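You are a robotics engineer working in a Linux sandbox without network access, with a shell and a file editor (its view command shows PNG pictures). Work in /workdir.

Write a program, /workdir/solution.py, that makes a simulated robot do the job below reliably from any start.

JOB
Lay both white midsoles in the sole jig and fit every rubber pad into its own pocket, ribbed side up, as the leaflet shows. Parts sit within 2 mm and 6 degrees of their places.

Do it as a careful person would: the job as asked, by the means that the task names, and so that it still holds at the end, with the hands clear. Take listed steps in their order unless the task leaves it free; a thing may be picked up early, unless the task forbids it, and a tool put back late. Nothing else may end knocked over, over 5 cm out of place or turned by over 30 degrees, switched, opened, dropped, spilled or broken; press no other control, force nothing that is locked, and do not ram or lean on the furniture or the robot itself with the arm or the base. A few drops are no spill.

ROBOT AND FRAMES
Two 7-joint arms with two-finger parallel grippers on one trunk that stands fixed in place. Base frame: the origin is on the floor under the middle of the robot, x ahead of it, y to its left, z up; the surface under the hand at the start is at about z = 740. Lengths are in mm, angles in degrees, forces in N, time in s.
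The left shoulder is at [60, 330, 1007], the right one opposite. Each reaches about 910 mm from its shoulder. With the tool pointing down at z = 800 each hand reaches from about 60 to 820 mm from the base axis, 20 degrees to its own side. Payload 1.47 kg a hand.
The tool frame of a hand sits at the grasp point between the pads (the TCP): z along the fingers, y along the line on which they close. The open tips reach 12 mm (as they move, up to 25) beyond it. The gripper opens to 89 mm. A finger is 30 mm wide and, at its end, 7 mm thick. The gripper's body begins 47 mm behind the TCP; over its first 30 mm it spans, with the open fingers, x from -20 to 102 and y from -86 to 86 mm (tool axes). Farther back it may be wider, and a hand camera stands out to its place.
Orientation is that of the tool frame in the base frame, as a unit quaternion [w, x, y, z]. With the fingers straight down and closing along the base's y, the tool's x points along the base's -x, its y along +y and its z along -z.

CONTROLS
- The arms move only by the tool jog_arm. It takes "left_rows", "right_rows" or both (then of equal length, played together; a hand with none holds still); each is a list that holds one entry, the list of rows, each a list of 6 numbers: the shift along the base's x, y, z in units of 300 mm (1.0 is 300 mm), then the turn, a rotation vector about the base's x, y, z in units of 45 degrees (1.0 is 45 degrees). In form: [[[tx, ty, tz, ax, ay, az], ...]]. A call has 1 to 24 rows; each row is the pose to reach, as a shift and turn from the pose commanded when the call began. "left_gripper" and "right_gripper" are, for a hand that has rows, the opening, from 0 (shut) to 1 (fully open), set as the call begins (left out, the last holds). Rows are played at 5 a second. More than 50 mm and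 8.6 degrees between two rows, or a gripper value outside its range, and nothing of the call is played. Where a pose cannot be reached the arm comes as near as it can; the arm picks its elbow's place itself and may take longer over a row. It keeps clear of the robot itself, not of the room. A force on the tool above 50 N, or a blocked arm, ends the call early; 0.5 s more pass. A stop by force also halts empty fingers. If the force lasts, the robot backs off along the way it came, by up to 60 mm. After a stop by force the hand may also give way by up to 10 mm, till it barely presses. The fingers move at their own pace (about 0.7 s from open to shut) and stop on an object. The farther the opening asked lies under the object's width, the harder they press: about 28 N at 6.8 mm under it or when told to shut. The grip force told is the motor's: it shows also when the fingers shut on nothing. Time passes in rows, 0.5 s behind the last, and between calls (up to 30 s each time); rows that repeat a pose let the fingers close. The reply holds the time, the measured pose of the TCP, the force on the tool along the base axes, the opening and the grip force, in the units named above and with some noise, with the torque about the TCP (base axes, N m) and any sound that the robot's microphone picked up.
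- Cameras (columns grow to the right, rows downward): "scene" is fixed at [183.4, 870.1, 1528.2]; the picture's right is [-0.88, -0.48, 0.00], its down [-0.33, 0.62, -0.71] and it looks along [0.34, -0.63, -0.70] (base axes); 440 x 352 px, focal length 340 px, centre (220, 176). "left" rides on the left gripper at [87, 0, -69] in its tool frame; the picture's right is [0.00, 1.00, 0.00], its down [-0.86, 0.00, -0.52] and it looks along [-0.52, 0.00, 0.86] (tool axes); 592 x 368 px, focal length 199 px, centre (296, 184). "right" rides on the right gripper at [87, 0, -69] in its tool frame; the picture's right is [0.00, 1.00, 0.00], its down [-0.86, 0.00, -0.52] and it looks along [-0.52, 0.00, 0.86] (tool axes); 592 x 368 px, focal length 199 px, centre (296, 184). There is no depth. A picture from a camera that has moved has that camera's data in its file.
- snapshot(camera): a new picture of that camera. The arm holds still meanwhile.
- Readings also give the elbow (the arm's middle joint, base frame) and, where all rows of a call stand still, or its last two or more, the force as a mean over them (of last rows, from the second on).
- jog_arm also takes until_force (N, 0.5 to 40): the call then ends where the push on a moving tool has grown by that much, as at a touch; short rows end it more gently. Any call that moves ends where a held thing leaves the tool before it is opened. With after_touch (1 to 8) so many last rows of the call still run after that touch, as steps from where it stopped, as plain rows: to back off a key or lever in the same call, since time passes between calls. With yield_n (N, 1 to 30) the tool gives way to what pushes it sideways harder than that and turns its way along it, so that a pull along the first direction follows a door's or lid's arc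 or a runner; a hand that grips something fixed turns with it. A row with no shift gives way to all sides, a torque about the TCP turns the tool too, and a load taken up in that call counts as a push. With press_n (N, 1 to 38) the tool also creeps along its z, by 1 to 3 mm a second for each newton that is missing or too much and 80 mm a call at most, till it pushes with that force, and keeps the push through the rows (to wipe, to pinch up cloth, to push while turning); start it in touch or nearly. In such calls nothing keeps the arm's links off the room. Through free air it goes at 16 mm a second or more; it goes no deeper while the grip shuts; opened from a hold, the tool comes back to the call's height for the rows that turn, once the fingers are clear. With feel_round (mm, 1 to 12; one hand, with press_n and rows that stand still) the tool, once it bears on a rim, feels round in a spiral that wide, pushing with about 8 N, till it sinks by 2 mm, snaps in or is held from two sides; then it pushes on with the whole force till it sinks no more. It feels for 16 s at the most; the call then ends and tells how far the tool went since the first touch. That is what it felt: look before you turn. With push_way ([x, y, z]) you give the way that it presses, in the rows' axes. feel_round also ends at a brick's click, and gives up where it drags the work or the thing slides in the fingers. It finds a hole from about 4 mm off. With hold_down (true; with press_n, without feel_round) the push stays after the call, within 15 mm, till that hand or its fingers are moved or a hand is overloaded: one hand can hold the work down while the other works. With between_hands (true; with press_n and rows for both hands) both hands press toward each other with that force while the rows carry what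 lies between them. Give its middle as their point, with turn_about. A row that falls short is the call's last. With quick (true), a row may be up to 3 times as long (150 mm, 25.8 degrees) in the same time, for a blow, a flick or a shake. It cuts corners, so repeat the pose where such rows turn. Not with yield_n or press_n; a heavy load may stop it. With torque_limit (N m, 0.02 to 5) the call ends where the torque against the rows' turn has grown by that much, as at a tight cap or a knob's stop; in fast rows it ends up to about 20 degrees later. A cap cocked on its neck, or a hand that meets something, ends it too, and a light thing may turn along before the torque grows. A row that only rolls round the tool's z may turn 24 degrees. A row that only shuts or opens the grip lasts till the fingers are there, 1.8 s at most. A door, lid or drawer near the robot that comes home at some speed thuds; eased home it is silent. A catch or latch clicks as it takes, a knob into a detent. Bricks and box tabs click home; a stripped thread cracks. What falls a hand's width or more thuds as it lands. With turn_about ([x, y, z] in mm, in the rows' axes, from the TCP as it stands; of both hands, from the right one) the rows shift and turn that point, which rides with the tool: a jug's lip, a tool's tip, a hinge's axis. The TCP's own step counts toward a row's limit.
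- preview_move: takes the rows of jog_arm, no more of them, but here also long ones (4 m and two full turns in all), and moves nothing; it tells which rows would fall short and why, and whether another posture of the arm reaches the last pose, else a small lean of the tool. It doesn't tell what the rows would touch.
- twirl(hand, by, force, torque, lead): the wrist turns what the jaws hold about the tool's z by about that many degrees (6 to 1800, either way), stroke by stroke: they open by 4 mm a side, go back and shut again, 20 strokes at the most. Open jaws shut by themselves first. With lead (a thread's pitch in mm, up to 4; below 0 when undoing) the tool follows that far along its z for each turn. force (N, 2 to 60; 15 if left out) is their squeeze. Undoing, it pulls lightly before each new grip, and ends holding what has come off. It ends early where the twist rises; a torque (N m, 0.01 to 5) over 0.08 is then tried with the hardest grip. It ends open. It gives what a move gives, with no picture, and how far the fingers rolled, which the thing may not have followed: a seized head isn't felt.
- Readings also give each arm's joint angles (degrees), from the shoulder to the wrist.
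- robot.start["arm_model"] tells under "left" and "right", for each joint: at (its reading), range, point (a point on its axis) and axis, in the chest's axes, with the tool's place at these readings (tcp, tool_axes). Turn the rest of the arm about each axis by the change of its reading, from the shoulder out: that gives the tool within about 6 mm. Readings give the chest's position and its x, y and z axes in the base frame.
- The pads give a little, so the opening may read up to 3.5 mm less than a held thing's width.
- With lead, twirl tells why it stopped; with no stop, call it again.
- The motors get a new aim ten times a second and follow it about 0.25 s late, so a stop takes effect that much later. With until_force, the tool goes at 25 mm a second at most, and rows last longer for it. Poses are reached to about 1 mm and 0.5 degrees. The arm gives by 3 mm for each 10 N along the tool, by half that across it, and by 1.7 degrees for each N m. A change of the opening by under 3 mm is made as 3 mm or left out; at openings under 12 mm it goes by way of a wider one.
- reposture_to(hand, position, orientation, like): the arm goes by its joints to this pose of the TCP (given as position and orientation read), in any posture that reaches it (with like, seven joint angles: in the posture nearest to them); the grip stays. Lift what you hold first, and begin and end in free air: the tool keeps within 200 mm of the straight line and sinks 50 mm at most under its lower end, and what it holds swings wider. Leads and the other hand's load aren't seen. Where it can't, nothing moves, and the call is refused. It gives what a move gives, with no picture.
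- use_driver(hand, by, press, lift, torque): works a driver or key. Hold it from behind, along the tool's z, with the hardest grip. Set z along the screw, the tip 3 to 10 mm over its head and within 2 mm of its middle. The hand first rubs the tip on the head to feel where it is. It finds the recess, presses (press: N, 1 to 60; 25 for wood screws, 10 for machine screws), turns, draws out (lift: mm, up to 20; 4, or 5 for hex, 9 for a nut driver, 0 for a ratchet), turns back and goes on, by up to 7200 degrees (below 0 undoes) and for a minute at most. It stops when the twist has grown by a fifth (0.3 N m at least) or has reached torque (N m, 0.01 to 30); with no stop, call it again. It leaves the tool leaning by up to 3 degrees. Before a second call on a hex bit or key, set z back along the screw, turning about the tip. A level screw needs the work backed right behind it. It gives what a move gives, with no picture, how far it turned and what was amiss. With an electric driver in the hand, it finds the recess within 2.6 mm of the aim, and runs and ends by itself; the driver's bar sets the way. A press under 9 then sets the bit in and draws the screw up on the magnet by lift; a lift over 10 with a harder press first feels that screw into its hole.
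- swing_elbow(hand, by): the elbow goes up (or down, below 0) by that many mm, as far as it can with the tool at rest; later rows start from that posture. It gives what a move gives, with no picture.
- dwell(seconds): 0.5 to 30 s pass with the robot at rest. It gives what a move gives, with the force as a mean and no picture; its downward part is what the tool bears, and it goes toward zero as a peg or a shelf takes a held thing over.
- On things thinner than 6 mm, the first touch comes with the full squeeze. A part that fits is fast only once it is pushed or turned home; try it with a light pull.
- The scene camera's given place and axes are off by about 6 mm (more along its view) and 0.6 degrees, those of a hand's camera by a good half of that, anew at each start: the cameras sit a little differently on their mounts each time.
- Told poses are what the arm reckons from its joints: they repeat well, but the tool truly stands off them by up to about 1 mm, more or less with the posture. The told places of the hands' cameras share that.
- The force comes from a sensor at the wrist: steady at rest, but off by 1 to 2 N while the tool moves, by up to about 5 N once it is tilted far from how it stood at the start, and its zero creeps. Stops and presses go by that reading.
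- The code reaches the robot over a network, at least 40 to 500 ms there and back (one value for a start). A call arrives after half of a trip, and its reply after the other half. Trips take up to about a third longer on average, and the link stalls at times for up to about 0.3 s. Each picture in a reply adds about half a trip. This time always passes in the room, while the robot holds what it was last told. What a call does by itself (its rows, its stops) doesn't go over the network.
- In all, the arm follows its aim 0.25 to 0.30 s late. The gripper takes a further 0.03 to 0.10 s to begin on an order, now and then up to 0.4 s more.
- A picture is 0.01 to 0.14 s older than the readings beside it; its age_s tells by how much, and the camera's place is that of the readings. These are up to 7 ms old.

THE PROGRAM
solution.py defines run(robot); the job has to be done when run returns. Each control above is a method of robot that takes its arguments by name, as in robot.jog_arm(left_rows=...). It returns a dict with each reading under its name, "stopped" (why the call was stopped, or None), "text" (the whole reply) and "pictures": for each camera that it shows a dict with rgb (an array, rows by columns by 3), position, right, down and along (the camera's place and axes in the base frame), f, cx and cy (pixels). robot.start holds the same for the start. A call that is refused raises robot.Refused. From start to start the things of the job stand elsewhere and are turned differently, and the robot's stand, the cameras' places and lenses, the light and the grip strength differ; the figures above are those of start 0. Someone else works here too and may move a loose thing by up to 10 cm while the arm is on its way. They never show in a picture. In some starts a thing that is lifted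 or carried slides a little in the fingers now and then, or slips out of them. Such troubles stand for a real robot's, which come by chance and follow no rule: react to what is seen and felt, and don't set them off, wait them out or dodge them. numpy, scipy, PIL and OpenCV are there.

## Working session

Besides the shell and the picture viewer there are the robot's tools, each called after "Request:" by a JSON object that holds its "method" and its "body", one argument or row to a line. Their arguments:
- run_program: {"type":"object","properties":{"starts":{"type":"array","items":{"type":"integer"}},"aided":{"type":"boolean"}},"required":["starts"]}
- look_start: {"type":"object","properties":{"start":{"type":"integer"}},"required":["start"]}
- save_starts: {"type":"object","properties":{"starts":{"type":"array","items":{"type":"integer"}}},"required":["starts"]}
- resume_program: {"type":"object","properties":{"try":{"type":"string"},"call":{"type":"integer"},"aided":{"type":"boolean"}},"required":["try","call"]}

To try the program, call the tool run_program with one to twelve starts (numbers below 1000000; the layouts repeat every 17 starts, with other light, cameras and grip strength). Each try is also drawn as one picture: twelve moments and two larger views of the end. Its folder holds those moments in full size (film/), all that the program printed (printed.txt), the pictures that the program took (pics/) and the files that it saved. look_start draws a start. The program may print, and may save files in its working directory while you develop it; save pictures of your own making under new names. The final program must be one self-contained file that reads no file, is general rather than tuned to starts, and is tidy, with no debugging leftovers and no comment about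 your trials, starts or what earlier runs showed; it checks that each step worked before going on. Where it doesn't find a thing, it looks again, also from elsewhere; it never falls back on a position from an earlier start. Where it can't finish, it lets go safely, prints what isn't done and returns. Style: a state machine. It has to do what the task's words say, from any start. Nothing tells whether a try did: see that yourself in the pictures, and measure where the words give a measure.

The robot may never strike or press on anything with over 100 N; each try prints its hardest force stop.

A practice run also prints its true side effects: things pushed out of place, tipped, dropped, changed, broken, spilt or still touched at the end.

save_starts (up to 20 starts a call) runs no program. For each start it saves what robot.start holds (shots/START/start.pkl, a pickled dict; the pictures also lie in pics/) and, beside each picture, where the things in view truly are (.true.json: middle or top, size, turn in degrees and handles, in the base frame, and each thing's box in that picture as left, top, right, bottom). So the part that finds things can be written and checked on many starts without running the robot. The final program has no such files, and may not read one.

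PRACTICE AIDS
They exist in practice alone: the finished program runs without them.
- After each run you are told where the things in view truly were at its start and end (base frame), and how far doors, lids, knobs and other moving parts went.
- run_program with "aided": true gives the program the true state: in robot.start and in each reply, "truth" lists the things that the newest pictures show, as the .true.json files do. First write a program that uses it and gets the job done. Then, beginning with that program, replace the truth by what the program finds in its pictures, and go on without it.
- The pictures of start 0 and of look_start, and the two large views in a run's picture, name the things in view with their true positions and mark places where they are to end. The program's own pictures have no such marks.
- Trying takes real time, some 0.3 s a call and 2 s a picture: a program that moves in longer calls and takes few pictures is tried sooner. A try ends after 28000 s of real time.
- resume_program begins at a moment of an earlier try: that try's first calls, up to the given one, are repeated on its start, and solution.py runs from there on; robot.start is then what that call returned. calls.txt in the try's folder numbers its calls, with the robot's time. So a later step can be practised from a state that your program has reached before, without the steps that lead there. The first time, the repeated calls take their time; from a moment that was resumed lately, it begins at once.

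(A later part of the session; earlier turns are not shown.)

```bash
cd /workdir && sed -n 1,340p src/g_*.py
```

```text
# ---------------------------------------------------------------- the job

SURVEY_SPOTS, SURVEY_HEIGHT = ((375, 100), (635, 100), (665, 420), (395, 420)), 295.0
PARKING_SPOT, PARKING_HEIGHT = (480.0, 470.0), 210.0
WOUND_UP = 80.0
NUDGES, PUSHES = ((0, 0), (1.3, 0), (-1.3, 0), (0, 1.2), (0, -1.2)), (5, 11)
PADS = ORDER[1:]
LIMITS = {'surveys': 20, 'calibrations': 6, 'inspections': 5, 'setbacks': 60, 'goes at one kind of part': 30}


class Setback(Exception):
    """A step has not worked, but the job can go on."""


class GiveUp(Exception):
    """The job cannot be finished."""


class Job:
    """The state machine: each state is a method that returns the next one.

    survey > calibrate > take_stock > choose > locate > approach > grip > carry > aim > insert > check > choose ...
    A part that lies badly for its seat goes from carry to lay_down and is taken up anew. A setback leads to recover.
    When all parts are in, choose > inspect > finish.
    """

    def __init__(self, robot):
        self.robot, self.room = robot, Room()
        self.arms = [Arm(robot, name) for name in ('left', 'right')]
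        self.arm, self.parked, self.uncalibrated = self.arms[0], set(), list(self.arms)
        self.survey_views, self.decoys, self.fallen, self.tries = [], [], [], Counter()
        self.thing = self.plan = self.load = None
        self.grip_width, self.balks, self.survey_due = 0.0, 0, True

    def run(self):
        state = self.start
        while state:
            try:
                state = state()
            except (Setback, self.robot.Refused) as trouble:
                print(f'{state.__name__}: {trouble}')
                state = self.recover
            except GiveUp as trouble:
                print(f'Giving up: {trouble}')
                state = self.finish

    def count(self, what, of=None):
        self.tries[what, of] += 1
        if self.tries[what, of] > LIMITS[what]:
            raise GiveUp(f'too many {what}')
        return self.tries[what, of]

    # ------------------------------------------------------------ moving and looking

    @property
    def carried(self):
        return self.load.points if self.load else NO_LOAD

    def move(self, *goals, opening=None):
        why = self.arm.move(*goals, opening=opening)
        if why:
            raise Setback(f'the {self.arm.name} hand stopped on its way ({why})')

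    def rise(self):
        self.move(self.room.lifted(self.arm.aim, self.arm.opening, self.carried))

    def raise_elbow(self):
        """Swings the elbow back up, well above the table since the tool may sway."""
        arm = self.arm
        low, high = (self.room.lifted(arm.aim, arm.opening, self.carried, extra) for extra in (0, 60))
        self.move(low, high.moved(*-15 * heading(arm.outward(high.xyz))))
        arm.raise_elbow()

    def travel(self, goal, opening=None):
        """Takes the hand to a pose. The fingers move on the way or, if they have no room for that, at its end."""
        arm = self.arm
        self.parked.discard(arm)
        if arm.swivel > 70 and arm.winding < WOUND_UP:
            self.raise_elbow()
        way = self.room.route(arm, goal, arm.opening if opening is None else opening, self.carried)
        if way is not None:
            self.move(*way, opening=opening)
        elif opening is not None:
            self.travel(goal)
            arm.set_opening(opening)
        else:
            raise Setback(f'no way for the {arm.name} hand')

    def park(self):
        arm = self.arm
        if arm not in self.parked:
            spot = np.r_[np.multiply(PARKING_SPOT, (1, arm.side)), self.room.table + PARKING_HEIGHT]
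            turn = np.clip(arm.side * (arm.aim.yaw - arm.outward(arm.aim.xyz)), 40, 320)
            self.travel(upright(spot, arm.outward(spot) + arm.side * turn))
            if arm.winding > WOUND_UP / 3:
                arm.reposture()
            self.parked.add(arm)

    def use(self, arm):
        """Makes this the working arm; the other one gets out of its way."""
        for self.arm in sorted(self.arms, key=lambda other: other is arm):
            if self.arm is not arm or arm.winding > WOUND_UP:
                self.park()

    def best_sight(self, target, height, ahead, arms=None, about_yaw=0.0, leeway=180):
        """The arm that gets the best view of the target, and its pose for that."""
        options = []
        for arm in arms or self.arms:
            yaws = arm.outward(target) + arm.side * np.arange(30, 331, 30)
            pose, cost = self.room.sight(arm, target, height, ahead, yaws[np.abs(wrap(yaws - about_yaw)) <= leeway])
            options.append((cost + (0 if arm is self.arm else 25), arm, pose))
        return min(options, key=lambda option: option[0])[1:]

    def look_from(self, arm, pose):
        if pose is None:
            raise Setback('no hand can get a view')
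        self.use(arm)
        self.travel(pose, FULL_OPENING)
        return arm.look()

    def look_at(self, *args, **options):
        return self.look_from(*self.best_sight(*args, **options))

    def feel_height(self, xy, z, force):
        """The height of a surface that should be near z, felt with the shut fingers."""
        arm = self.arm
        poses = (Pose(np.r_[xy, z], arm.aim.yaw, lean * heading(arm.outward(xy))) for lean in range(0, 31, 3))
        poses = (pose.moved(*(pose.xyz - pose.world((0, 0, tip_length(0))))[:2], pose.overhang(0)) for pose in poses)
        pose = next((pose for pose in map(arm.unwound, poses) if workable(self.room, arm, pose, 0)), None)
        if pose is None:
            raise Setback('a surface to be felt is out of reach')
        self.travel(pose.moved(z=13), 0)
        arm.touch(pose.moved(z=-9), force)
        height = arm.pose.xyz[2] - arm.pose.overhang(0)
        self.rise()
        return height

    def fit_beds(self, view):
        """The jig's place, by the lines around its empty beds."""
        lines = [shape_of('jig').lines[side] for side in self.room.open_sides('sole')]
        return fit_edges([view], lines, self.room.jig, (3, 3, 0, 2, 0, 0), (6, 3, 1.5))

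    def sole_edges(self, side):
        sole = shape_of('sole', side)
        return [sole.rim, *(lip for kind, lip in sole.lips.items() if (kind, side) not in self.room.fitted)]

    def refit_sole(self, view, side):
        """Measures a midsole in the jig anew; tells whether it is still where it was."""
        view = copy(view)
        self.room.hide_fitted(view, PADS)
        fit = fit_edges([view], self.sole_edges(side), self.room.soles[side], (2, 2, 0, 1, 0, 0), (3.5, 2, 1.5))
        if fit.quality > 0.6:
            self.room.soles[side] = fit.place
        return fit.quality > 0.6

    def fit_held(self, place):
        """Looks how the part sits in the fingers. The jaws square up a pad, which leaves one way for it to be off."""
        thing, view = self.thing, self.arm.look()
        spread = (1.5, 0.1, 0, 0.1, 0, 0) if thing.kind != 'sole' else (1.5, 1.5, 1.5, 2, 1, 1) if self.load else (1.5, 1.5, 0, 2, 0, 0)
        return view, fit_edges([view], thing.shape.edges, place, spread, (2.5, 1.5, 1), self.arm.pose.yaw)

    def look_again(self, why):
        """What is known of the table does not hold any more."""
        self.survey_due = True
        return Setback(why)

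    # ------------------------------------------------------------ getting to know the table

    def start(self):
        for self.arm in self.arms:
            self.move(self.arm.aim.at_z(max(self.arm.aim.xyz[2], self.room.table + SURVEY_HEIGHT)))
        return self.survey

    def survey(self):
        """Pictures of the whole table from above, each time from somewhat other spots; finds leaflet and jig."""
        room, again = self.room, self.count('surveys') - 1
        aside = 25 * heading(135 * again)
        self.survey_views = []
        for arm in self.arms:
            self.use(arm)
            for spot in SURVEY_SPOTS:
                xyz = np.r_[(spot + aside) * (1, arm.side), room.table + SURVEY_HEIGHT]
                self.travel(upright(xyz, arm.outward(xyz) + arm.side * 25), FULL_OPENING)
                self.survey_views.append((arm, arm.look()))
        self.place_leaflet()
        self.place_jig()
        self.survey_due = False
        return self.calibrate

    def place_leaflet(self):
        place, score = find_leaflet([view for _, view in self.survey_views if view.eye[0] > 480], self.room.table)
        if score > 0.4:
            self.room.leaflet = place

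    def place_jig(self):
        """Finds the jig by the lines on it or, once those are covered, by a midsole that lies in it."""
        room, side = self.room, next(iter(self.room.soles), None)
        for _, view in sorted(self.survey_views, key=lambda pair: abs(pair[1].eye[1])):
            if side is None:
                shape = shape_of('jig')
                fit = find_part(view, shape, sheet_before(view, room.table + JIG_HEIGHT, 2.5), range(0, 360, 4))
            else:
                shape = shape_of('sole', side)
                sheet = Sheet(room.soles[side], 280, room.table + JIG_HEIGHT + SOLE_HEIGHT, 2.5)
                fit = find_part(view, shape, sheet, room.jig[3] + np.arange(-44, 45, 4), self.sole_edges(side))
            if fit.quality > 0.7 and fit.count > 150:
                place = flat_place(shifted(fit.place, -shape.seat, 0), room.table, fit.place[3])
                if side is None or max(apart(place, room.jig)) > 3:
                    room.jig = place
                    room.soles = {side: room.seat('sole', side) for side in room.soles}
                room.middle = room.jig if room.middle is None else room.middle
                return
        raise self.look_again('the jig is not to be seen')

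    def calibrate(self):
        """Finds how one hand's camera sits on its mount, with the empty jig as the gauge."""
        if not self.uncalibrated:
            return self.take_stock
        self.count('calibrations')
        room, arm, jig = self.room, self.uncalibrated[-1], shape_of('jig')
        self.use(arm)
        views, places = [], []
        for turn in (40, 130, 230, 320):
            middle = room.jig[:3] + (0, 0, JIG_HEIGHT)
            pose, _ = room.sight(arm, middle, 190, 60, [arm.outward(middle) + arm.side * turn])
            if pose is not None:
                self.travel(pose, FULL_OPENING)
                views.append(arm.look())
                places.append(fit_edges(views[-1:], jig.edges, room.jig, (9, 9, 6, 4, 0.7, 0.7), (12, 6, 3, 2, 1.5)))
        if len(views) < 3 or min(fit.quality for fit in places) < 0.7:
            raise self.look_again('the jig is not where it was seen')
        places = [fit.place for fit in places]
        _, room.jig, gap = calibrate_mount(views, places, room.table)
        if gap > 0.45:
            raise self.look_again('the pictures of the jig do not agree')
        table = self.feel_height(shifted(room.jig, (0, -17), 0)[:2], room.table + JIG_HEIGHT + 4, 2) - JIG_HEIGHT
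        if abs(table - room.table) > 3.5:
            raise self.look_again('the jig is not where it was seen')
        room.table = table if len(self.uncalibrated) == 2 else (table + room.table) / 2
        arm.mount, room.jig, _ = calibrate_mount(views, places, table)
        room.jig[2] = room.table
        self.uncalibrated.pop()
        return self.calibrate

    def take_stock(self):
        """Finds the loose midsoles and pads in the survey's pictures."""
        room, views = self.room, [view for _, view in self.survey_views]
        for arm, view in self.survey_views:
            view.eye, view.axes = view.camera(arm.mount)
        self.place_leaflet()
        for view in views:
            room.hide_fitted(view, PADS)
            if room.leaflet is not None:
                view.hide(room.leaflet_solid(), 3)
        room.loose = [sole for side in room.open_sides('sole') for sole in self.loose_sole(views, side)]
        room.loose += self.loose_pads(views)
        return self.choose

    def loose_sole(self, views, side):
        """The midsole for this side, as a list of one or none. One that has fallen may be a poor fit."""
        room, found = self.room, []
        for view in sorted(views, key=lambda view: abs(view.eye[1])):
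            fit = find_part(view, shape_of('sole', side), sheet_before(view, room.table + SOLE_HEIGHT, 2.5), range(0, 360, 5))
            sole = Thing('sole', flat_place(fit.place, room.table, fit.place[3]), side, fit.quality * (fit.count > 250))
            sole.astray = any(other.kind == 'sole' for other in self.fallen)
            if sole.score > 0.78:
                return [sole]
            found += [sole] if sole.astray else []
        return sorted(found, key=lambda sole: -sole.score)[:1]

    def loose_pads(self, views):
        """Of each kind, as many of the likeliest patches as pads are still missing."""
        room, chosen = self.room, []
        taken = [shape_of('jig').footprint(room.jig), *(sole.shape.footprint(sole.place) for sole in room.loose)]
        pads = gather_pads([blob for view in views for blob in
                            pad_blobs(view, sheet_before(view, room.table + 6, 2.0), taken)], room.table)
        real = [pad for pad in pads if pad.score > 1]
        for pad in pads:
            xy, away = pad.place[None, :2], apart(pad.place, room.middle)[0]
            pad.score *= np.clip(np.exp((440 - away) / 45), 0.05, 1) * (xy[0, 0] > 205 and away < 620)
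            pad.score *= 0.3 ** sum(gap_outside(outline, xy)[0] < 12 for outline in taken)
            pad.score *= 0.3 ** sum(pad.is_like(other) for other in self.decoys)
            gaps = [apart(pad.place, other.place)[0] for other in self.fallen if other.kind == pad.kind]
            pad.astray = bool(gaps) and not any(pad.is_like(other) for other in room.lookalikes)
            pad.score *= 4 if pad.astray and min(gaps) < 110 else 1
        for kind in PADS:
            best = sorted((pad for pad in pads if pad.kind == kind and pad.score > 0.03), key=lambda pad: -pad.score)
            chosen += best[:len(room.open_sides(kind))]
        if not self.fallen:
            room.lookalikes = [pad for pad in real if pad not in chosen]
        return chosen

    # ------------------------------------------------------------ one part

    def choose(self):
        """Takes the next part in the leaflet's order."""
        if self.survey_due:
            return self.survey
        kind = next((kind for kind in ORDER if self.room.open_sides(kind)), None)
        if kind is None:
            return self.inspect
        things = [thing for thing in self.room.loose if thing.kind == kind]
        if not things:
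            return self.survey
        self.count('goes at one kind of part', kind)
        last = self.thing.place if self.thing else self.room.jig
        self.thing = min(things, key=lambda thing: apart(thing.place, last)[0])
        return self.search if self.thing.astray else self.locate

    def locate(self):
        """Looks at the part from near by and plans its move."""
        thing, before = self.thing, self.thing.place
        if not (self.locate_sole() if thing.kind == 'sole' else self.locate_pad()):
            self.decoys.append(thing)
            raise self.look_again(f'no {thing.kind} where one was expected')
        if apart(thing.place, before)[0] > 12:
            thing.failed_lines.clear()
        self.plan = plan_move(self.room, self.arms, thing)
        if self.plan is None:
            raise self.look_again(f'no way to take the {thing.kind}')
        return self.gauge_bed if thing.kind == 'sole' and self.plan.side else self.approach

    def locate_sole(self):
        thing, top = self.thing, self.thing.place[:3] + (0, 0, SOLE_HEIGHT)
        fit = find_part(self.look_at(top, 170, 65), thing.shape, Sheet(top, 220, top[2], 2.0), range(0, 360, 5))
        if fit.quality > 0.78:
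            thing.place = flat_place(fit.place, self.room.table, fit.place[3])
        return fit.quality > 0.78

    def locate_pad(self):
        """Tells which of the pair it is and which way it points, from more than one side if that is a close call."""
        thing, room = self.thing, self.room
        misfits, fits, yaw, leeway = Counter(), {}, 0.0, 180
        for _ in range(3):
            view = self.look_at(thing.place[:3] + (0, 0, PAD_HEIGHT), 120, 20, about_yaw=yaw, leeway=leeway)
            room.hide_fitted(view, PADS)
            readings, ribs = identify_pad(view, thing.kind, thing.place)
            if ribs < RIBS_SHOW or readings[0][1].quality < 0.6:
```

```bash
cd /workdir && sed -n 341,700p src/g_*.py; cat dbg.py
```

```text
                break
            yaw, leeway = self.arm.aim.yaw + 135, 62
            for side, fit in readings:
                key = next((key for key in fits if key[0] == side and abs(wrap(key[1] - fit.place[3])) < 90),
                           (side, fit.place[3]))
                misfits[key] += fit.misfit
                fits[key] = min(fit, fits.get(key, fit), key=lambda one: one.misfit)
            first, second = sorted(misfits.values())[:2]
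            if second - first > 0.09:
                break
        sides = room.open_sides(thing.kind) if thing.kind not in ALIKE else SIDES
        key = min((key for key in fits if key[0] in sides), key=misfits.get, default=None)
        if key is None or fits[key].quality < 0.65:
            return False
        thing.side, thing.place = key[0], fits[key].place
        for other in room.loose:
            if other.side is None and not other.astray and apart(other.place, thing.place)[0] < 95:
                (side, fit), *_ = identify_pad(view, other.kind, other.place)[0]
                if fit.quality > 0.8 and fit.count > 120:
                    other.side, other.place = side, fit.place
        return True

    def gauge_bed(self):
        """Measures a midsole's bed with the hand that will bring it, since the midsole will hide it."""
        hold, seat, room = self.plan.hold, self.plan.goal, self.room
        view = self.look_at(seat[:3], 165, 55, [hold.arm], hold.pose(seat).yaw, 62)
        room.hide_fitted(view, ORDER)
        fit = self.fit_beds(view)
        if fit.quality < 0.7:
            raise self.look_again('the jig is no longer where it was')
        room.jig = fit.place
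        return self.approach

    def approach(self):
        """Brings the open fingers over the part and makes sure that it is still there."""
        thing, hold = self.thing, self.plan.hold
        thing.failed_lines.append(hold.grip.line)
        self.use(hold.arm)
        self.travel(self.room.lifted(hold.pose(thing.place).moved(z=20), hold.opening), hold.opening)
        view = self.arm.look()
        self.room.hide_fitted(view, PADS)
        fit = fit_edges([view], thing.shape.edges, thing.place, (2, 2, 0, 2, 0, 0), (3.5, 2, 1.2))
        shift, turn = apart(fit.place, thing.place)
        if fit.quality < 0.55 or shift > 4 or turn > 6:
            raise Setback(f'the {thing.kind} is no longer where it was')
        thing.place = fit.place
        return self.grip

    def grip(self):
        """Feels for the table beside the part, shuts the fingers at the right height and sees how the part sits."""
        thing, hold, arm = self.thing, self.plan.hold, self.arm
        pose = hold.pose(thing.place)
        down = pose.at_z(thing.place[2] + pose.overhang(arm.opening))
        self.move(self.room.lifted(pose, arm.opening), down.moved(z=thing.shape.height + 4))
        arm.touch(down.moved(z=-3), 2)
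        ground = arm.pose.xyz[2] - arm.pose.overhang(arm.opening)
        if ground > thing.place[2] + thing.shape.height - 3.5:
            raise Setback(f'the fingers have no room beside the {thing.kind}')
        place = flat_place(thing.place, ground if abs(ground - thing.place[2]) < 2.5 else thing.place[2], thing.place[3])
        pose = hold.pose(place)
        self.move(pose.at_z(max(pose.xyz[2], ground + pose.overhang(hold.grip.width) + 0.5)))
        self.shut()
        across = heading(arm.pose.yaw + 90)
        place[:2] += across * (across @ (arm.pose.xyz - pose.xyz)[:2])
        if self.plan.side is not None:
            place[3] += arm.pose.yaw - pose.yaw
            _, fit = self.fit_held(place)
            if fit.quality < 0.5:
                self.let_go()
                raise Setback(f'the {thing.kind} does not show between the fingers')
            place = fit.place
        self.load = Load(thing.shape, place, arm.pose)
        return self.carry

    def shut(self):
        """Shuts the fingers on the part, and lets go again if what they hold is not as wide as it should be."""
        width = self.plan.hold.grip.width
        self.arm.set_opening(0)
        self.grip_width, self.balks = self.arm.opening, 0
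        if abs(self.grip_width + 1.5 - width) > (0.4 * width if self.plan.side is None else 2.5):
            self.let_go()
            raise Setback(f'the {self.thing.kind} is not between the fingers as it should be')

    def let_go(self):
        self.arm.set_opening(max(self.arm.opening + 7, self.plan.hold.opening if self.load is None else 0))
        self.load = None
        self.rise()

    def check_grip(self):
        if abs(self.arm.opening - self.grip_width) > (2 if self.plan.side is not None else 0.5 * self.grip_width):
            raise Setback(f'the grip on the {self.thing.kind} has changed')

    def putting_pose(self, place):
        pose, _ = putting_pose(self.room, self.arm, self.load, place, self.arm.opening)
        if pose is None:
            raise Setback(f'the place for the {self.thing.kind} is out of reach')
        return pose

    def carry(self):
        self.rise()
        self.check_grip()
        self.thing.failed_lines.clear()
        goal = self.plan.goal if self.plan.side is None else self.room.seat(self.thing.kind, self.plan.side)
        self.travel(self.room.lifted(self.putting_pose(goal), self.arm.opening, self.carried))
        self.check_grip()
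        return self.lay_down if self.plan.side is None else self.aim

    def lay_down(self):
        """Puts the part on the table. If it meets something too early at several spots, it hangs low in the fingers."""
        thing, arm, goal = self.thing, self.arm, self.plan.goal
        pose = self.putting_pose(goal)
        arm.touch(pose.moved(z=-6), 3)
        self.check_grip()
        early = arm.pose.xyz[2] - pose.xyz[2]
        if early > 6.5 + 12 * self.balks:
            self.balks += 1
            self.room.blocked_spots.append(goal[:2])
            raise Setback('something lies in the way')
        thing.astray |= early > 3
        thing.place = self.load.place(arm.pose)
        if not thing.astray:
            thing.place = flat_place(thing.place, self.room.table, thing.place[3])
        self.let_go()
        return self.choose

    def aim(self):
        """Sees the part in the fingers and its seat below it in one picture."""
        thing, room, place = self.thing, self.room, self.load.place(self.arm.pose)
        view, fit = self.fit_held(place)
        shift, turn = apart(fit.place, place)
        if thing.kind == 'sole' and fit.quality > 0.7 and max(shift, turn, tilt_of(fit.place - place)) < 2.5:
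            self.load = Load(thing.shape, fit.place, self.arm.pose)
        elif thing.kind == 'sole' or fit.quality < 0.4 or shift > 0.8:
            raise Setback(f'the {thing.kind} has slid in the fingers')
        view.hide(thing.shape.solid(fit.place))
        if room.soles:
            unmoved = self.refit_sole(view, -self.plan.side if thing.kind == 'sole' else self.plan.side)
        else:
            fit = self.fit_beds(view)
            unmoved = fit.quality > 0.6 and apart(fit.place, room.jig)[0] < 3
        if not unmoved:
            raise self.look_again('the jig is no longer where it was')
        return self.insert

    def insert(self):
        """Lowers the part until it meets something. If that is too high up, pushes harder, then tries to the side."""
        thing, arm = self.thing, self.arm
        seat = self.room.seat(thing.kind, self.plan.side)
        pose = self.putting_pose(seat)
        corner = seat[2] - pose.world(self.carried)[:, 2].min()
        entry = corner + (PIN_HEIGHT if thing.kind == 'sole' else POCKET_DEPTH)
        under_fingers = {'sole': 0.0, 'flex': PAD_HEIGHT}.get(thing.kind, POCKET_DEPTH)
        home = max(corner, seat[2] + under_fingers - pose.xyz[2] + pose.overhang(arm.opening + 1.5))
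        for nudge in NUDGES:
            at = pose.moved(*turned(nudge, pose.yaw))
            self.move(arm.aim.at_z(max(arm.aim.xyz[2], at.xyz[2] + entry + 3)), at.moved(z=entry + 3))
            for force in PUSHES[:1 if thing.kind == 'sole' else 2]:
                arm.touch(at.moved(z=home - 7), force)
                self.check_grip()
                short = arm.pose.xyz[2] - pose.xyz[2] - home
                if short < -4:
                    raise self.look_again('nothing was felt where the seat should be')
                if short < min(2.2, (entry - home) / 2):
                    return self.check
        raise Setback(f'the {thing.kind} does not go into its seat')

    def check(self):
        """Sees whether the part lies in its seat. A pad that the fingers did not take all the way is pressed home."""
        kind, side, room = self.thing.kind, self.plan.side, self.room
        if kind == 'sole':
            room.soles[side] = room.seat('sole', side)
        room.fitted.add((kind, side))
        room.loose.remove(self.thing)
        if self.load:
            self.let_go()
        home = self.press(kind, side) if kind == 'flex' or (self.thing.astray and kind != 'sole') else True
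        self.move(self.arm.aim.moved(z=15), opening=70)
        if not (home and self.shows_seated(self.arm.look(), kind, side)):
            self.confirm(kind, side, home)
        print(f'{kind} {side:+d} is in')
        return self.choose

    def press(self, kind, side):
        """Presses on a pad; tells whether its top lies as high as it should."""
        point = shifted(self.room.seat(kind, side), shape_of(kind, side).grips[0].point, PAD_HEIGHT)
        return abs(self.feel_height(point[:2], point[2], 8) - point[2]) < 1.8

    def look_over(self, side):
        return self.look_at(self.room.soles[side][:3] + (0, 0, SOLE_HEIGHT), 150, 55)

    def shows_seated(self, view, kind, side):
        room = self.room
        if not self.refit_sole(view, side):
            return False
        seat, place = room.seat(kind, side), room.soles[side]
        if kind != 'sole':
            view = copy(view)
            room.hide_fitted(view, PADS, but=(kind, side))
            rim = shape_of(kind, side).rim._replace(foot=POCKET_DEPTH)
            place, quality, *_ = fit_edges([view], [rim], seat, (2, 2, 0, 3, 0, 0), (2.5, 1.5, 1))
            if quality < 0.55 or not pocket_filled(view, kind, side, room.soles[side]):
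                return False
        shift, turn = apart(place, seat)
        return shift < (3 if kind == 'sole' else 1.6) and turn < 4

    def confirm(self, kind, side, home=True):
        """Settles a doubt about a part by a look from above and by pressing. One that is not in its seat is astray."""
        room, view = self.room, self.look_over(side)
        if home and self.shows_seated(view, kind, side):
            return
        if kind != 'sole':
            if not self.refit_sole(view, side):
                raise self.look_again('the jig is no longer where it was')
            if pocket_filled(view, kind, side, room.soles[side]) and self.press(kind, side):
                return
        self.thing, self.plan = Thing(kind, room.seat(kind, side), side), None
        room.loose.append(self.thing)
        room.fitted.remove((kind, side))
        if kind == 'sole':
            del room.soles[side]
        self.lose()
        raise Setback(f'the {kind} does not lie in its seat')

    # ------------------------------------------------------------ trouble, and the end

    def lose(self):
        self.thing.astray, self.load = True, None
        self.fallen.append(self.thing)

    def recover(self):
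        """Gets the hand up, and whatever it holds back onto the table."""
        self.count('setbacks')
        arm, thing = self.arm, self.thing
        if self.load:
            arm.set_opening(0)
            place = self.load.place(arm.pose)
            if arm.opening < 4:
                thing.place = flat_place(place, self.room.table, place[3])
                self.lose()
        self.rise()
        if not self.load:
            return self.choose
        self.grip_width = arm.opening
        goal = shifting_goal(self.room, thing, self.plan.hold, self.load, np.r_[place[:3], place[3], self.plan.goal[4:]])
        if goal is None:
            raise GiveUp(f'no free place for the {thing.kind}')
        self.plan = Plan(self.plan.hold, goal, None)
        return self.carry

    def search(self):
        """Looks from three sides for a part that is astray, and tells how it lies."""
        thing, room = self.thing, self.room
        finder = (SoleFinder if thing.kind == 'sole' else PadFinder)(room, thing)
        first = None
        for turn in (0, 120, 240):
            about = {} if first is None else {'about_yaw': first + turn, 'leeway': 40}
            arm, pose = self.best_sight(finder.near, finder.height, 85, **about)
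            if pose is not None or first is None:
                finder.add(self.look_from(arm, pose))
                first = pose.yaw if first is None else first
        if not finder.find():
            self.decoys.append(thing)
            raise self.look_again(f'the {thing.kind} that fell is not to be seen')
        if not thing.astray:
            return self.locate
        self.fallen.append(thing)
        if self.plan and self.plan.side in room.open_sides(thing.kind) and tilt_of(thing.place) < 25:
            off_seat = thing.shape.middle(thing.place) - thing.shape.middle(room.seat(thing.kind, self.plan.side))
            if np.linalg.norm(off_seat) < 4.5 and finder.right_side_up():
                return self.check
        self.plan = Rescue(room, self.arms, thing).plan()
        if self.plan is None:
            raise self.look_again(f'no way to take the {thing.kind} as it lies')
        return self.topple if isinstance(self.plan, Push) else self.rescue

    def topple(self):
        """Tips over a pad that stands on edge, away from its ribs."""
        thing, (arm, begin, end) = self.thing, self.plan
        self.plan = None
        self.use(arm)
        self.travel(begin, 0)
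        thing.place = flat_place(end.xyz, self.room.table, thing.place[3])
        arm.move(end, stride=5)
        self.rise()
        return self.choose

    def rescue(self):
        """Takes up a part that is astray."""
        thing, hold = self.thing, self.plan.hold
        thing.failed_lines.append(hold.grip.line)
        self.use(hold.arm)
        arm, pose = hold.arm, hold.pose(thing.place)
        self.travel(self.room.lifted(pose, hold.opening), hold.opening)
        if arm.touch(pose, 2):
            self.move(arm.aim.moved(z=0.8 + pose.overhang(hold.grip.width) - pose.overhang(arm.opening)))
        self.shut()
        self.load = Load(thing.shape, thing.place, arm.pose)
        return self.carry

    def inspect(self):
        """Looks over both soles from above."""
        self.count('inspections')
        for side in SIDES:
            view = self.look_over(side)
            if not self.refit_sole(view, side):
                raise self.look_again('the jig is no longer where it was')
            for kind in PADS:
                if not self.shows_seated(view, kind, side):
                    self.confirm(kind, side)
        return self.finish

    def finish(self):
        """Lets go of anything held, takes the hands back to where they began and tells what is left undone."""
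        for self.arm in sorted(self.arms, key=lambda arm: arm is not self.arm):
            try:
                if self.load:
                    self.arm.touch(self.arm.aim.at_z(self.room.table), 3)
                    self.let_go()
                self.park()
                self.travel(self.arm.home, FULL_OPENING)
            except (Setback, self.robot.Refused) as trouble:
                print(f'finish: {trouble}')
        undone = [f'{kind} {side:+d}' for kind in ORDER for side in self.room.open_sides(kind)]
        print('Not done: ' + ', '.join(undone) if undone else 'All parts are in their places.')


def run(robot):
    Job(robot).run()


# ---- development harness
import pickle, sys, time, traceback
_LOG = []
_fit_edges = fit_edges
def _r(x, n=1): return np.round(x, n).tolist()
def fit_edges(views, edges, start, *a, **k):
    f = _fit_edges(views, edges, start, *a, **k)
    who = sys._getframe(1).f_code.co_name
    if who in ('fit_beds', 'refit_sole', 'fit_held', 'shows_seated', 'approach'):
        print('     fit', who, 'q', round(f.quality, 2), 'n', f.count, 'mis', round(f.misfit, 2), 'd', _r(f.place - np.array(start)))
        _LOG.append(dict(kind='fit', who=who, state=_J[0].state, part=_J[0].thing and _J[0].thing.kind, fit=tuple(f), start=np.array(start), shot=_J[0].shots - 1))
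    return f
_SEEN = set(); _J = [None]; _HOOK = []
class Spy:
    def __init__(s, robot): s.r = robot; s.start = robot.start; s.last = robot.start; s.Refused = robot.Refused; s.n = 0
    def __getattr__(s, name):
        def call(**k):
            j = _J[0]
            if _HOOK and name == 'jog_arm':
                r = _HOOK[0](s, j, k)
                if r: return r
            r = getattr(s.r, name)(**k); s.n += 1
            if name == 'snapshot':
                j.shots += 1; a = j.arm
                if j.shots == 1: print('     keys', list(r))
                if j.state in ('grip', 'aim', 'check', 'recover') and j.thing and r.get('truth'):
                    at = j.load.place(a.pose) if j.load else j.thing.place
                    ts = [t for t in r['truth'] if j.thing.kind in t['name'] and 'jig' not in t['name']]
                    if ts:
                        t = min(ts, key=lambda t: np.linalg.norm(np.array(t['centre']) - at[:3]))
                        print('     truth', t['name'], 'off', _r(np.array(t['centre']) - at[:3] - (0, 0, j.thing.shape.height / 2)), 'tilt', t['tilt'], 'z', t['foot_top_z'])
                _LOG.append(dict(kind='shot', state=j.state, hand=k['camera'], pic=r['pictures'][k['camera']], mount=a.mount, call=s.n, told=(a.pose.world(a.eye), a.lens @ a.pose.axes.T), truth=r.get('truth'),
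                                 reply={q: v for q, v in a.reply.items() if q not in ('pictures', 'truth', 'text', 'arm_model')},
                                 thing=j.thing and (j.thing.kind, j.thing.side, j.thing.place.copy()), load=j.load and j.load.place(a.pose),
                                 jig=j.room.jig, soles=dict(j.room.soles), fitted=set(j.room.fitted), side=j.plan and j.plan.side, table=j.room.table,
                                 loose=[(t.kind, t.side, t.place.copy(), t is j.thing) for t in j.room.loose], leaflet=j.room.leaflet, lookalikes=[(t.kind, t.place.copy()) for t in j.room.lookalikes]))
            else:
                s.last = r
                if r['stopped'] and 'until_force' not in k: print('     STOP', name, r['stopped'])
                if name == 'jog_arm' and 'out of reach' in r['text']: print('     NOTE', [x for x in r['text'].split('\n') if 'out of reach' in x], r[j.arm.name + '_joint angles'])
                if 'until_force' in k:
                    import re
                    key = re.sub(r'[-0-9.]+', '#', str(r['stopped']))
                    if key not in _SEEN or max([abs(float(x)) for x in re.findall(r'([0-9.]+) N', str(r['stopped']))] + [0]) > 20: _SEEN.add(key); print('     STOPTEXT', s.n, r['stopped'])
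                    h = j.arm.name; print('     touch', _r(r[h + '_position'], 2), 'f', _r(r[h + '_wrist_force']), 'w', r[h + '_gripper_width'], '' if r['stopped'] else 'NONE')
                if name != 'jog_arm': print('     ', name, r[j.arm.name + '_joint angles'], r['t'])
            return r
        return call
def _wrap_state(name):
    f = getattr(Job, name)
    def g(self):
        self.state = name
        extra = ''
        if name in ('approach', 'rescue'):
            h = self.plan.hold; extra = f'{self.thing.kind} {self.thing.side} at {_r(self.thing.place)} {h.arm.name} line {h.grip.line:.0f} w {h.grip.width:.1f} flip {h.flip} pitch {h.pitch} depth {h.depth:.1f} -> {self.plan.side} {_r(self.plan.goal)}'
        if name == 'insert':
            seat = self.room.seat(self.thing.kind, self.plan.side); p, t = putting_pose(self.room, self.arm, self.load, seat, self.arm.opening)
            extra = f'want {p and _r(p.xyz, 2)} tilt {t} w {self.arm.opening}'
        if name == 'choose' and self.tries.get('said') != self.tries['surveys', None]:
            self.tries['said'] = self.tries['surveys', None]
            extra = f'table {self.room.table:.2f} jig {self.room.jig is not None and _r(self.room.jig[:4])} leaflet {self.room.leaflet is not None and _r(self.room.leaflet[:4])} ' + str([(t.kind, round(float(t.score), 1), _r(t.place[:2], 0)) for t in self.room.loose])
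        print(f'[{self.robot.n} t={self.robot.last["t"]:.0f}] {name} {extra}')
        return f(self)
    g.__name__ = name
    setattr(Job, name, g)
for _n in 'start survey calibrate take_stock choose locate gauge_bed search approach grip carry lay_down aim insert check recover inspect finish rescue topple'.split():
    if hasattr(Job, _n): _wrap_state(_n)
def _wrap_find(C):
    f = C.find
    def g(self):
        t0 = time.time(); ok = f(self); t = self.thing; m = t.shape.middle(t.place)
        ts = [x for l in _LOG[-8:] if l['kind'] == 'shot' and l['state'] == 'search' for x in l['truth'] or [] if t.kind in x['name'] and 'jig' not in x['name']][::-1]
        tr = min(ts, key=lambda x: round(np.linalg.norm(np.array(x['centre']) - m) / 10)) if ts else None
        print(f"found {t.kind} {ok} astray {t.astray} at {_r(m, 0)} tilt {tilt_of(t.place):.0f} in {time.time() - t0:.0f}s; truth", tr and (_r(np.array(tr['centre']) - m, 0), tr['tilt']))
        return ok
    C.find = g
_wrap_find(PadFinder); _wrap_find(SoleFinder)
_print = print
_OUT = None
def print(*a, **k):
    k.pop('file', None); _print(*a, file=_OUT, **k); _OUT.flush()
    t = str(a[0]) if a else ''
    if not t.startswith((' ', '[')) and not t.endswith('is in'): _print(f'[{_J[0].robot.n}]', t.replace('hand stopped on its way', '').replace('; the commanded pose is now the measured one', '').replace('the held thing left the tool', 'SLIP'), **k)
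def _make(spy): return Job(spy)
def run(robot):
    global _OUT; _OUT = open('full.txt', 'w')
    j = _make(Spy(robot)); j.shots = 0; _J[0] = j
    try: j.run()
    except Exception: print(traceback.format_exc())
    pickle.dump(_LOG, open('log.pkl', 'wb'))
```

```bash
cd /workdir && ls runs | tail -8; ls runs/032* | head -20; cat lg.py st.py srch.py | head -60
```

```text
031_start30
031_start31
031_start32
031_start33
032_start34
032_start35
032_start36
032_start37
runs/032_start34:
calls.txt
film
film.png
full.txt
log.pkl
pics
printed.txt
solution.py

runs/032_start35:
calls.txt
film
film.png
full.txt
log.pkl
pics
printed.txt
solution.py

from viz import *
np.set_printoptions(linewidth=200,suppress=True,precision=2)
def shots(d): return [l for l in pickle.load(open(d+'/log.pkl','rb')) if l['kind']=='shot']
def fits(d): return [l for l in pickle.load(open(d+'/log.pkl','rb')) if l['kind']=='fit']
def view(l): return mkview(l,l['mount'] if l['mount'].any() else None)
def big(v,k=2.2,gain=1.3): return cv2.resize(np.clip(v.rgb*gain*(0.6+0.4*v.free[...,None]),0,255).astype(np.uint8),None,fx=k,fy=k,interpolation=cv2.INTER_CUBIC)
from lg import *
class Fake: pass
def state(d,call):
    l=[l for l in shots('runs/'+d) if l['call']>=call][0]
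    room=Room(); room.table=l['table']; room.jig=l['jig']; room.middle=l['jig']; room.soles=l['soles']; room.fitted=l['fitted']; room.leaflet=l['leaflet']; thing=None
    for k,s,p,me in l['loose']:
        t=Thing(k,p.copy(),s); room.loose.append(t)
        if me: thing=t
    r=Fake(); r.start=pickle.load(open('shots/0/start.pkl','rb')); arms=[Arm(r,n) for n in('left','right')]
    for a in arms:
        if a.name==l['hand']:
            a.reply=l['reply']; a.aim=a.unwound(a.pose); arm=a
    return room,arms,arm,thing,l
from lg import *
import core
def episodes(d):
    L=shots(d); out=[]; cur=[]
    for l in L:
        if l['state']=='search' and (not cur or (l['call']-cur[-1]['call']<=7 and len(cur)<3)): cur.append(l)
        else:
            if cur: out.append(cur)
            cur=[l] if l['state']=='search' else []
    if cur: out.append(cur)
    return out
def setup(ep):
    l=ep[0]; room=Room(); room.table=l['table']; room.jig=l['jig']; room.middle=l['jig']; room.soles=l['soles']; room.fitted=l['fitted']; room.leaflet=l['leaflet']
    for k,s,p,me in l['loose']:
        t=Thing(k,p.copy(),s); room.loose.append(t)
        if me: thing=t; t.astray=True
    room.lookalikes=[Thing(k,p) for k,p in l['lookalikes']]
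    f=(SoleFinder if thing.kind=='sole' else PadFinder)(room,thing)
    for l in ep: f.add(view(l))
    ts=[x for l in ep for x in l['truth'] or [] if thing.kind in x['name'] and 'jig' not in x['name'] and 'lift' not in x['name']]
    tr=min(ts,key=lambda x:np.linalg.norm(np.array(x['centre'])-f.near))
    return f,tr
def crop(v,img,c,half=45,k=3):
    c=np.round(v.project(np.array(c,float))).astype(int); M=np.array([[k,0,-(c[0]-half)*k],[0,k,-(c[1]-half)*k]],float)
    return cv2.warpAffine(img,M,(2*half*k,2*half*k),flags=cv2.INTER_LINEAR),M
```

```bash
cd /workdir && cat runs/032_start37/printed.txt | cut -c1-170; awk '/^\[53[0-9] /,/^\[66[0-9] /' runs/032_start37/full.txt | cut -c1-210 | grep -v "choose\|fit " | head -70
```

```text
[84] carry: the left  (INJECTED)
[93] found sole True astray True at [592.0, 106.0, 760.0] tilt 0 in 15s; truth
[101] approach: the arch is no longer where it was
[104] locate: no arch where one was expected
[140] carry: the right  (INJECTED)
[149] found arch True astray False at [563.0, 0.0, 745.0] tilt 0 in 3s; truth
[181] carry: the left  (INJECTED)
[189] found arch True astray False at [547.0, 302.0, 745.0] tilt 0 in 3s; truth
[316] carry: the left  (INJECTED)
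[326] found inner True astray True at [592.0, 164.0, 758.0] tilt 2 in 3s; truth
[336] carry: the left  (INJECTED)
[345] found inner False astray True at [596.0, 290.0, 745.0] tilt 0 in 2s; truth
[345] search: the inner that fell is not to be seen
[376] found inner True astray True at [575.0, 148.0, 759.0] tilt 8 in 2s; truth
[397] found inner True astray False at [580.0, -20.0, 745.0] tilt 0 in 2s; truth
[426] found inner True astray False at [812.0, -92.0, 745.0] tilt 0 in 3s; truth
[529] carry: the left  (INJECTED)
[538] found flex True astray True at [778.0, 515.0, 745.0] tilt 180 in 4s; truth
[544] rescue: the flex is not between the fingers as it should be
[554] found flex True astray True at [801.0, 508.0, 745.0] tilt 180 in 4s; truth
[571] found flex True astray True at [741.0, 501.0, 745.0] tilt 180 in 3s; truth
[588] found flex True astray True at [740.0, 502.0, 745.0] tilt 180 in 3s; truth
[604] found flex True astray True at [740.0, 502.0, 745.0] tilt 180 in 2s; truth
[610] rescue: the flex is not between the fingers as it should be
[619] found flex True astray True at [775.0, 502.0, 745.0] tilt 180 in 4s; truth
[636] found flex True astray True at [740.0, 501.0, 745.0] tilt 180 in 3s; truth
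[657] found flex True astray False at [715.0, 491.0, 745.0] tilt 0 in 4s; truth
[674] carry: the left  (INJECTED)
[684] found flex True astray True at [663.0, 170.0, 779.0] tilt 2 in 3s; truth
[700] found flex True astray False at [661.0, 341.0, 745.0] tilt 0 in 3s; truth
[769] All parts are in their places.
[531 t=1197] search 
found flex True astray True at [778.0, 515.0, 745.0] tilt 180 in 4s; truth ([1.0, 1.0, 0.0], 180)
[538 t=1213] rescue flex -1 at [778.0, 515.3, 749.9, 0.0, 94.4, 153.3] left line 131 w 70.7 flip 180 pitch -57 depth 9.2 -> None [740.0, 501.6, 748.4, 220.3, -87.4, 21.6]
     touch [764.1, 505.4, 776.9] f [0.1, 0.2, 0.5] w 82.9 NONE
     touch [764.2, 505.4, 763.2] f [0.0, 0.5, 0.3] w 82.9 NONE
rescue: the flex is not between the fingers as it should be
[544 t=1242] recover 
[545 t=1243] search 
      swing_elbow [14.4, 41.1, -33.8, 96.1, -92.3, 9.9, 126.0] 1247.8
found flex True astray True at [801.0, 508.0, 745.0] tilt 180 in 4s; truth ([1.0, -1.0, 0.0], 180)
[554 t=1265] rescue flex -1 at [801.3, 507.5, 749.9, 0.0, 89.9, 156.0] left line 144 w 72.0 flip 180 pitch -16 depth 9.2 -> None [740.0, 501.6, 749.9, 0.7, 89.9, 156.0]
     touch [800.6, 507.6, 773.0] f [-0.3, 0.1, 0.0] w 83.5 NONE
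     touch [800.4, 508.0, 761.0] f [-0.3, 0.2, 0.0] w 83.5 NONE
[558 t=1301] carry 
[560 t=1305] lay_down 
     touch [739.6, 502.3, 778.0] f [-0.3, 0.2, 0.0] w 69.4 NONE
     touch [739.9, 501.8, 762.4] f [0.3, 0.0, 0.3] w 69.4 
[564 t=1316] search 
found flex True astray True at [741.0, 501.0, 745.0] tilt 180 in 3s; truth ([0.0, -0.0, 0.0], 180)
[571 t=1333] rescue flex -1 at [740.9, 501.5, 749.9, 0.0, 88.4, 156.8] left line 138 w 71.3 flip 180 pitch 0 depth 9.2 -> None [740.0, 501.6, 749.9, 0.0, 88.4, 156.8]
     touch [736.0, 497.6, 770.7] f [-0.5, 0.0, 0.0] w 83.5 NONE
     touch [735.6, 497.5, 758.3] f [-0.1, -0.1, 0.0] w 83.5 NONE
[575 t=1371] carry 
[577 t=1375] lay_down 
     touch [734.0, 497.2, 774.8] f [-0.1, 0.2, -0.5] w 69.1 NONE
     touch [734.2, 497.7, 759.3] f [-0.4, -0.2, 0.6] w 69.1 
[581 t=1386] search 
found flex True astray True at [740.0, 502.0, 745.0] tilt 180 in 3s; truth ([0.0, 0.0, 0.0], 180)
[588 t=1403] rescue flex -1 at [739.5, 501.5, 749.9, 0.0, 88.3, 156.9] left line 144 w 71.9 flip 0 pitch 0 depth 9.2 -> None [740.0, 501.6, 749.9, -0.0, 88.3, 156.9]
     touch [734.9, 497.6, 769.7] f [-0.2, 0.4, -0.1] w 83.8 NONE
     touch [734.8, 497.4, 758.5] f [-0.2, -0.1, -0.2] w 83.8 NONE
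[592 t=1435] carry 
[594 t=1438] lay_down 
     touch [735.2, 498.0, 774.8] f [0.0, 0.1, -0.3] w 69.4 NONE
     touch [735.0, 498.1, 759.4] f [-0.3, 0.5, -0.2] w 69.4 
[598 t=1450] search 
found flex True astray True at [740.0, 502.0, 745.0] tilt 180 in 2s; truth ([0.0, -0.0, 0.0], 180)
[604 t=1462] rescue flex -1 at [739.8, 502.3, 749.9, 0.0, 88.5, 156.8] left line 135 w 70.7 flip 180 pitch -57 depth 9.2 -> None [720.0, 481.6, 748.4, 224.0, -87.4, 21.6]
     touch [727.0, 490.8, 776.6] f [0.3, 0.2, 0.2] w 82.6 NONE
     touch [727.1, 491.0, 763.2] f [-0.1, 0.2, 0.0] w 82.6 NONE
rescue: the flex is not between the fingers as it should be
[610 t=1492] recover 
[611 t=1493] search 
found flex True astray True at [775.0, 502.0, 745.0] tilt 180 in 4s; truth ([0.0, -0.0, 0.0], 180)
[619 t=1513] rescue flex -1 at [774.6, 502.1, 749.9, 0.0, 47.7, 173.6] left line 72 w 17.1 flip 180 pitch -8 depth 9.2 -> None [740.0, 501.6, 749.9, -24.4, 47.7, 173.6]
     touch [773.2, 502.6, 782.2] f [0.2, 0.5, -0.1] w 28.8 NONE
     touch [773.3, 502.0, 766.7] f [0.1, 0.5, 0.0] w 28.8 NONE
[623 t=1532] carry 
[625 t=1536] lay_down 
     touch [738.9, 502.0, 782.7] f [0.0, 0.6, -0.3] w 16.0 NONE
     touch [739.3, 502.2, 767.2] f [0.3, 0.3, 0.2] w 16.0 
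[629 t=1548] search 
found flex True astray True at [740.0, 501.0, 745.0] tilt 180 in 3s; truth ([1.0, 0.0, 0.0], 180)
[636 t=1562] rescue flex -1 at [740.3, 500.8, 749.9, 0.0, 84.9, 158.7] left line 138 w 70.8 flip 0 pitch 33 depth 9.2 -> None [720.0, 481.6, 756.4, 226.3, -87.4, 21.6]
     touch [735.2, 497.2, 776.7] f [0.3, 0.7, 0.1] w 82.9 NONE
     touch [734.9, 496.7, 764.7] f [0.2, 0.5, 0.1] w 82.9 NONE
[642 t=1592] carry 
[645 t=1600] lay_down 
     touch [711.0, 493.9, 779.2] f [-0.1, 0.7, -0.3] w 67.8 NONE
     touch [710.8, 493.5, 762.7] f [0.2, 0.8, 0.2] w 67.8 
[649 t=1612] search 
      swing_elbow [-38.2, 43.5, 11.2, 85.4, 57.7, 64.1, -120.4] 1615.8
found flex True astray False at [715.0, 491.0, 745.0] tilt 0 in 4s; truth ([0.0, -1.0, 0.0], 0)
[657 t=1630] locate 
      swing_elbow [-1.6, 41.7, -16.7, 77.2, 12.5, 62.8, 143.2] 1637.6
[664 t=1649] approach flex -1 at [714.1, 490.5, 739.9, -135.3, 0.0, 0.0] left line -104 w 16.3 flip 0 pitch 0 depth 3.3 -> -1 [653.4, 105.2, 764.9, 269.6, 0.0, 0.0]
```

```bash
cd /workdir && for f in runs/*/full.txt; do awk -v f=$f '/\] rescue .*pitch (-57|33) /{line=$0; want=1; n=0; next} want&&/^(rescue:|carry:|lay_down:|found)/{print f, substr(line,1,0) gensub(/.*rescue (\w+) .*line (-?[0-9]+) w ([0-9.]+) flip ([0-9]+) pitch (-?[0-9]+).*/,"\\1 w\\3 flip\\4 pitch\\5",1,line), "=>", substr($0,1,90); want=0}' $f; done 2>&1 | cut -c1-190 | head -40
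```

```text
runs/024_start11/full.txt toe w56.4 flip0 pitch-57 => carry: the left hand stopped on its way (stopped in row 5 (left hand): the held thing left
runs/031_start29/full.txt outer w33.7 flip180 pitch-57 => found outer True astray False at [460.0, 336.0, 745.0] tilt 0 in 2s; truth ([-2.0, 7.0, 9.
runs/031_start29/full.txt outer w33.7 flip180 pitch-57 => lay_down: something lies in the way
runs/032_start34/full.txt toe w56.4 flip180 pitch-57 => carry: the right hand stopped on its way (INJECTED)
runs/032_start34/full.txt flex w70.8 flip180 pitch33 => carry: the place for the flex is out of reach
runs/032_start35/full.txt inner w37.8 flip0 pitch-57 => found inner True astray True at [576.0, 230.0, 753.0] tilt 90 in 2s; truth ([-1.0, -0.0, 1
runs/032_start35/full.txt toe w56.4 flip0 pitch-57 => found toe True astray True at [425.0, 169.0, 752.0] tilt 90 in 3s; truth ([1.0, -1.0, 0.0]
runs/032_start35/full.txt toe w56.4 flip180 pitch-57 => found toe True astray True at [463.0, 193.0, 748.0] tilt 90 in 3s; truth ([0.0, 1.0, 1.0],
runs/032_start36/full.txt toe w56.4 flip180 pitch-57 => found toe True astray True at [660.0, -89.0, 752.0] tilt 90 in 3s; truth ([-0.0, 0.0, 0.0]
runs/032_start37/full.txt flex w70.7 flip180 pitch-57 => rescue: the flex is not between the fingers as it should be
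runs/032_start37/full.txt flex w70.7 flip180 pitch-57 => rescue: the flex is not between the fingers as it should be
runs/032_start37/full.txt flex w70.8 flip0 pitch33 => found flex True astray False at [715.0, 491.0, 745.0] tilt 0 in 4s; truth ([0.0, -1.0, 0.0
```

```bash
cd /workdir && awk '/^\[66[5-9] /,/^\[72[0-9] /' runs/032_start34/full.txt | cut -c1-210 | grep -v "choose\|fit " | head -40; grep -h "short of its goal" -B3 runs/032_*/full.txt | cut -c1-220 | head -24
```

```text
[667 t=1446] topple 
[670 t=1457] search 
found flex True astray True at [362.0, 423.0, 745.0] tilt 180 in 3s; truth ([0.0, 1.0, 0.0], 180)
[676 t=1469] rescue flex -1 at [361.5, 423.4, 749.7, 0.0, 157.4, 87.3] left line 72 w 70.8 flip 180 pitch 33 depth 9.2 -> None [380.0, 420.1, 756.3, 61.4, 87.4, -21.6]
     touch [367.1, 423.1, 775.5] f [0.7, 0.5, -0.6] w 82.8 NONE
     touch [366.9, 423.5, 763.4] f [0.7, 0.5, -0.6] w 82.8 NONE
[681 t=1488] carry 
carry: the place for the flex is out of reach
[682 t=1490] recover 
[684 t=1492] carry 
carry: the left hand stopped on its way (INJECTED)
[687 t=1498] recover 
[689 t=1501] search 
found flex True astray False at [394.0, 444.0, 745.0] tilt 0 in 4s; truth ([-0.0, 1.0, 0.0], 0)
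[696 t=1517] locate 
[698 t=1523] approach flex -1 at [393.7, 444.2, 739.7, 141.2, 0.0, 0.0] left line -104 w 16.3 flip 0 pitch 0 depth 3.3 -> -1 [653.2, 104.4, 764.7, 269.7, 0.0, 0.0]
[701 t=1532] grip 
     touch [392.8, 444.0, 764.6] f [0.7, 0.4, -0.3] w 28.4 
     truth flex pad off [0.5, -0.3, 0.3] tilt 1 z [740.0, 751.0]
[706 t=1539] carry 
[709 t=1550] aim 
     truth flex pad off [1.3, -0.0, 1.4] tilt 1 z [786.0, 798.0]
[710 t=1550] insert want [653.19, 105.01, 796.78] tilt 0 w 15.8
     touch [653.2, 104.6, 798.8] f [0.8, 0.4, 0.1] w 15.8 
[712 t=1554] check 
      swing_elbow [11.1, 34.8, 12.8, 85.5, -8.6, 60.8, -78.1] 1560.0
     touch [654.4, 104.1, 798.6] f [0.2, 0.3, 0.3] w 0.0 
     truth flex pad off [258.5, -339.3, 25.3] tilt 0 z [765.0, 775.0]
flex -1 is in
found inner True astray True at [613.0, 169.0, 765.0] tilt 41 in 3s; truth ([0.0, 0.0, 1.0], 43)
[461 t=994] rescue inner 1 at [614.2, 171.7, 761.0, -83.0, 21.6, 34.7] left line 101 w 31.7 flip 180 pitch 0 depth 10.2 -> None [620.0, 340.1, 749.6, -66.0, 21.6, 34.7]
     touch [617.9, 157.6, 795.4] f [0.0, -0.4, 0.1] w 43.9 NONE
rescue: the left hand stopped on its way (short of its goal)
```

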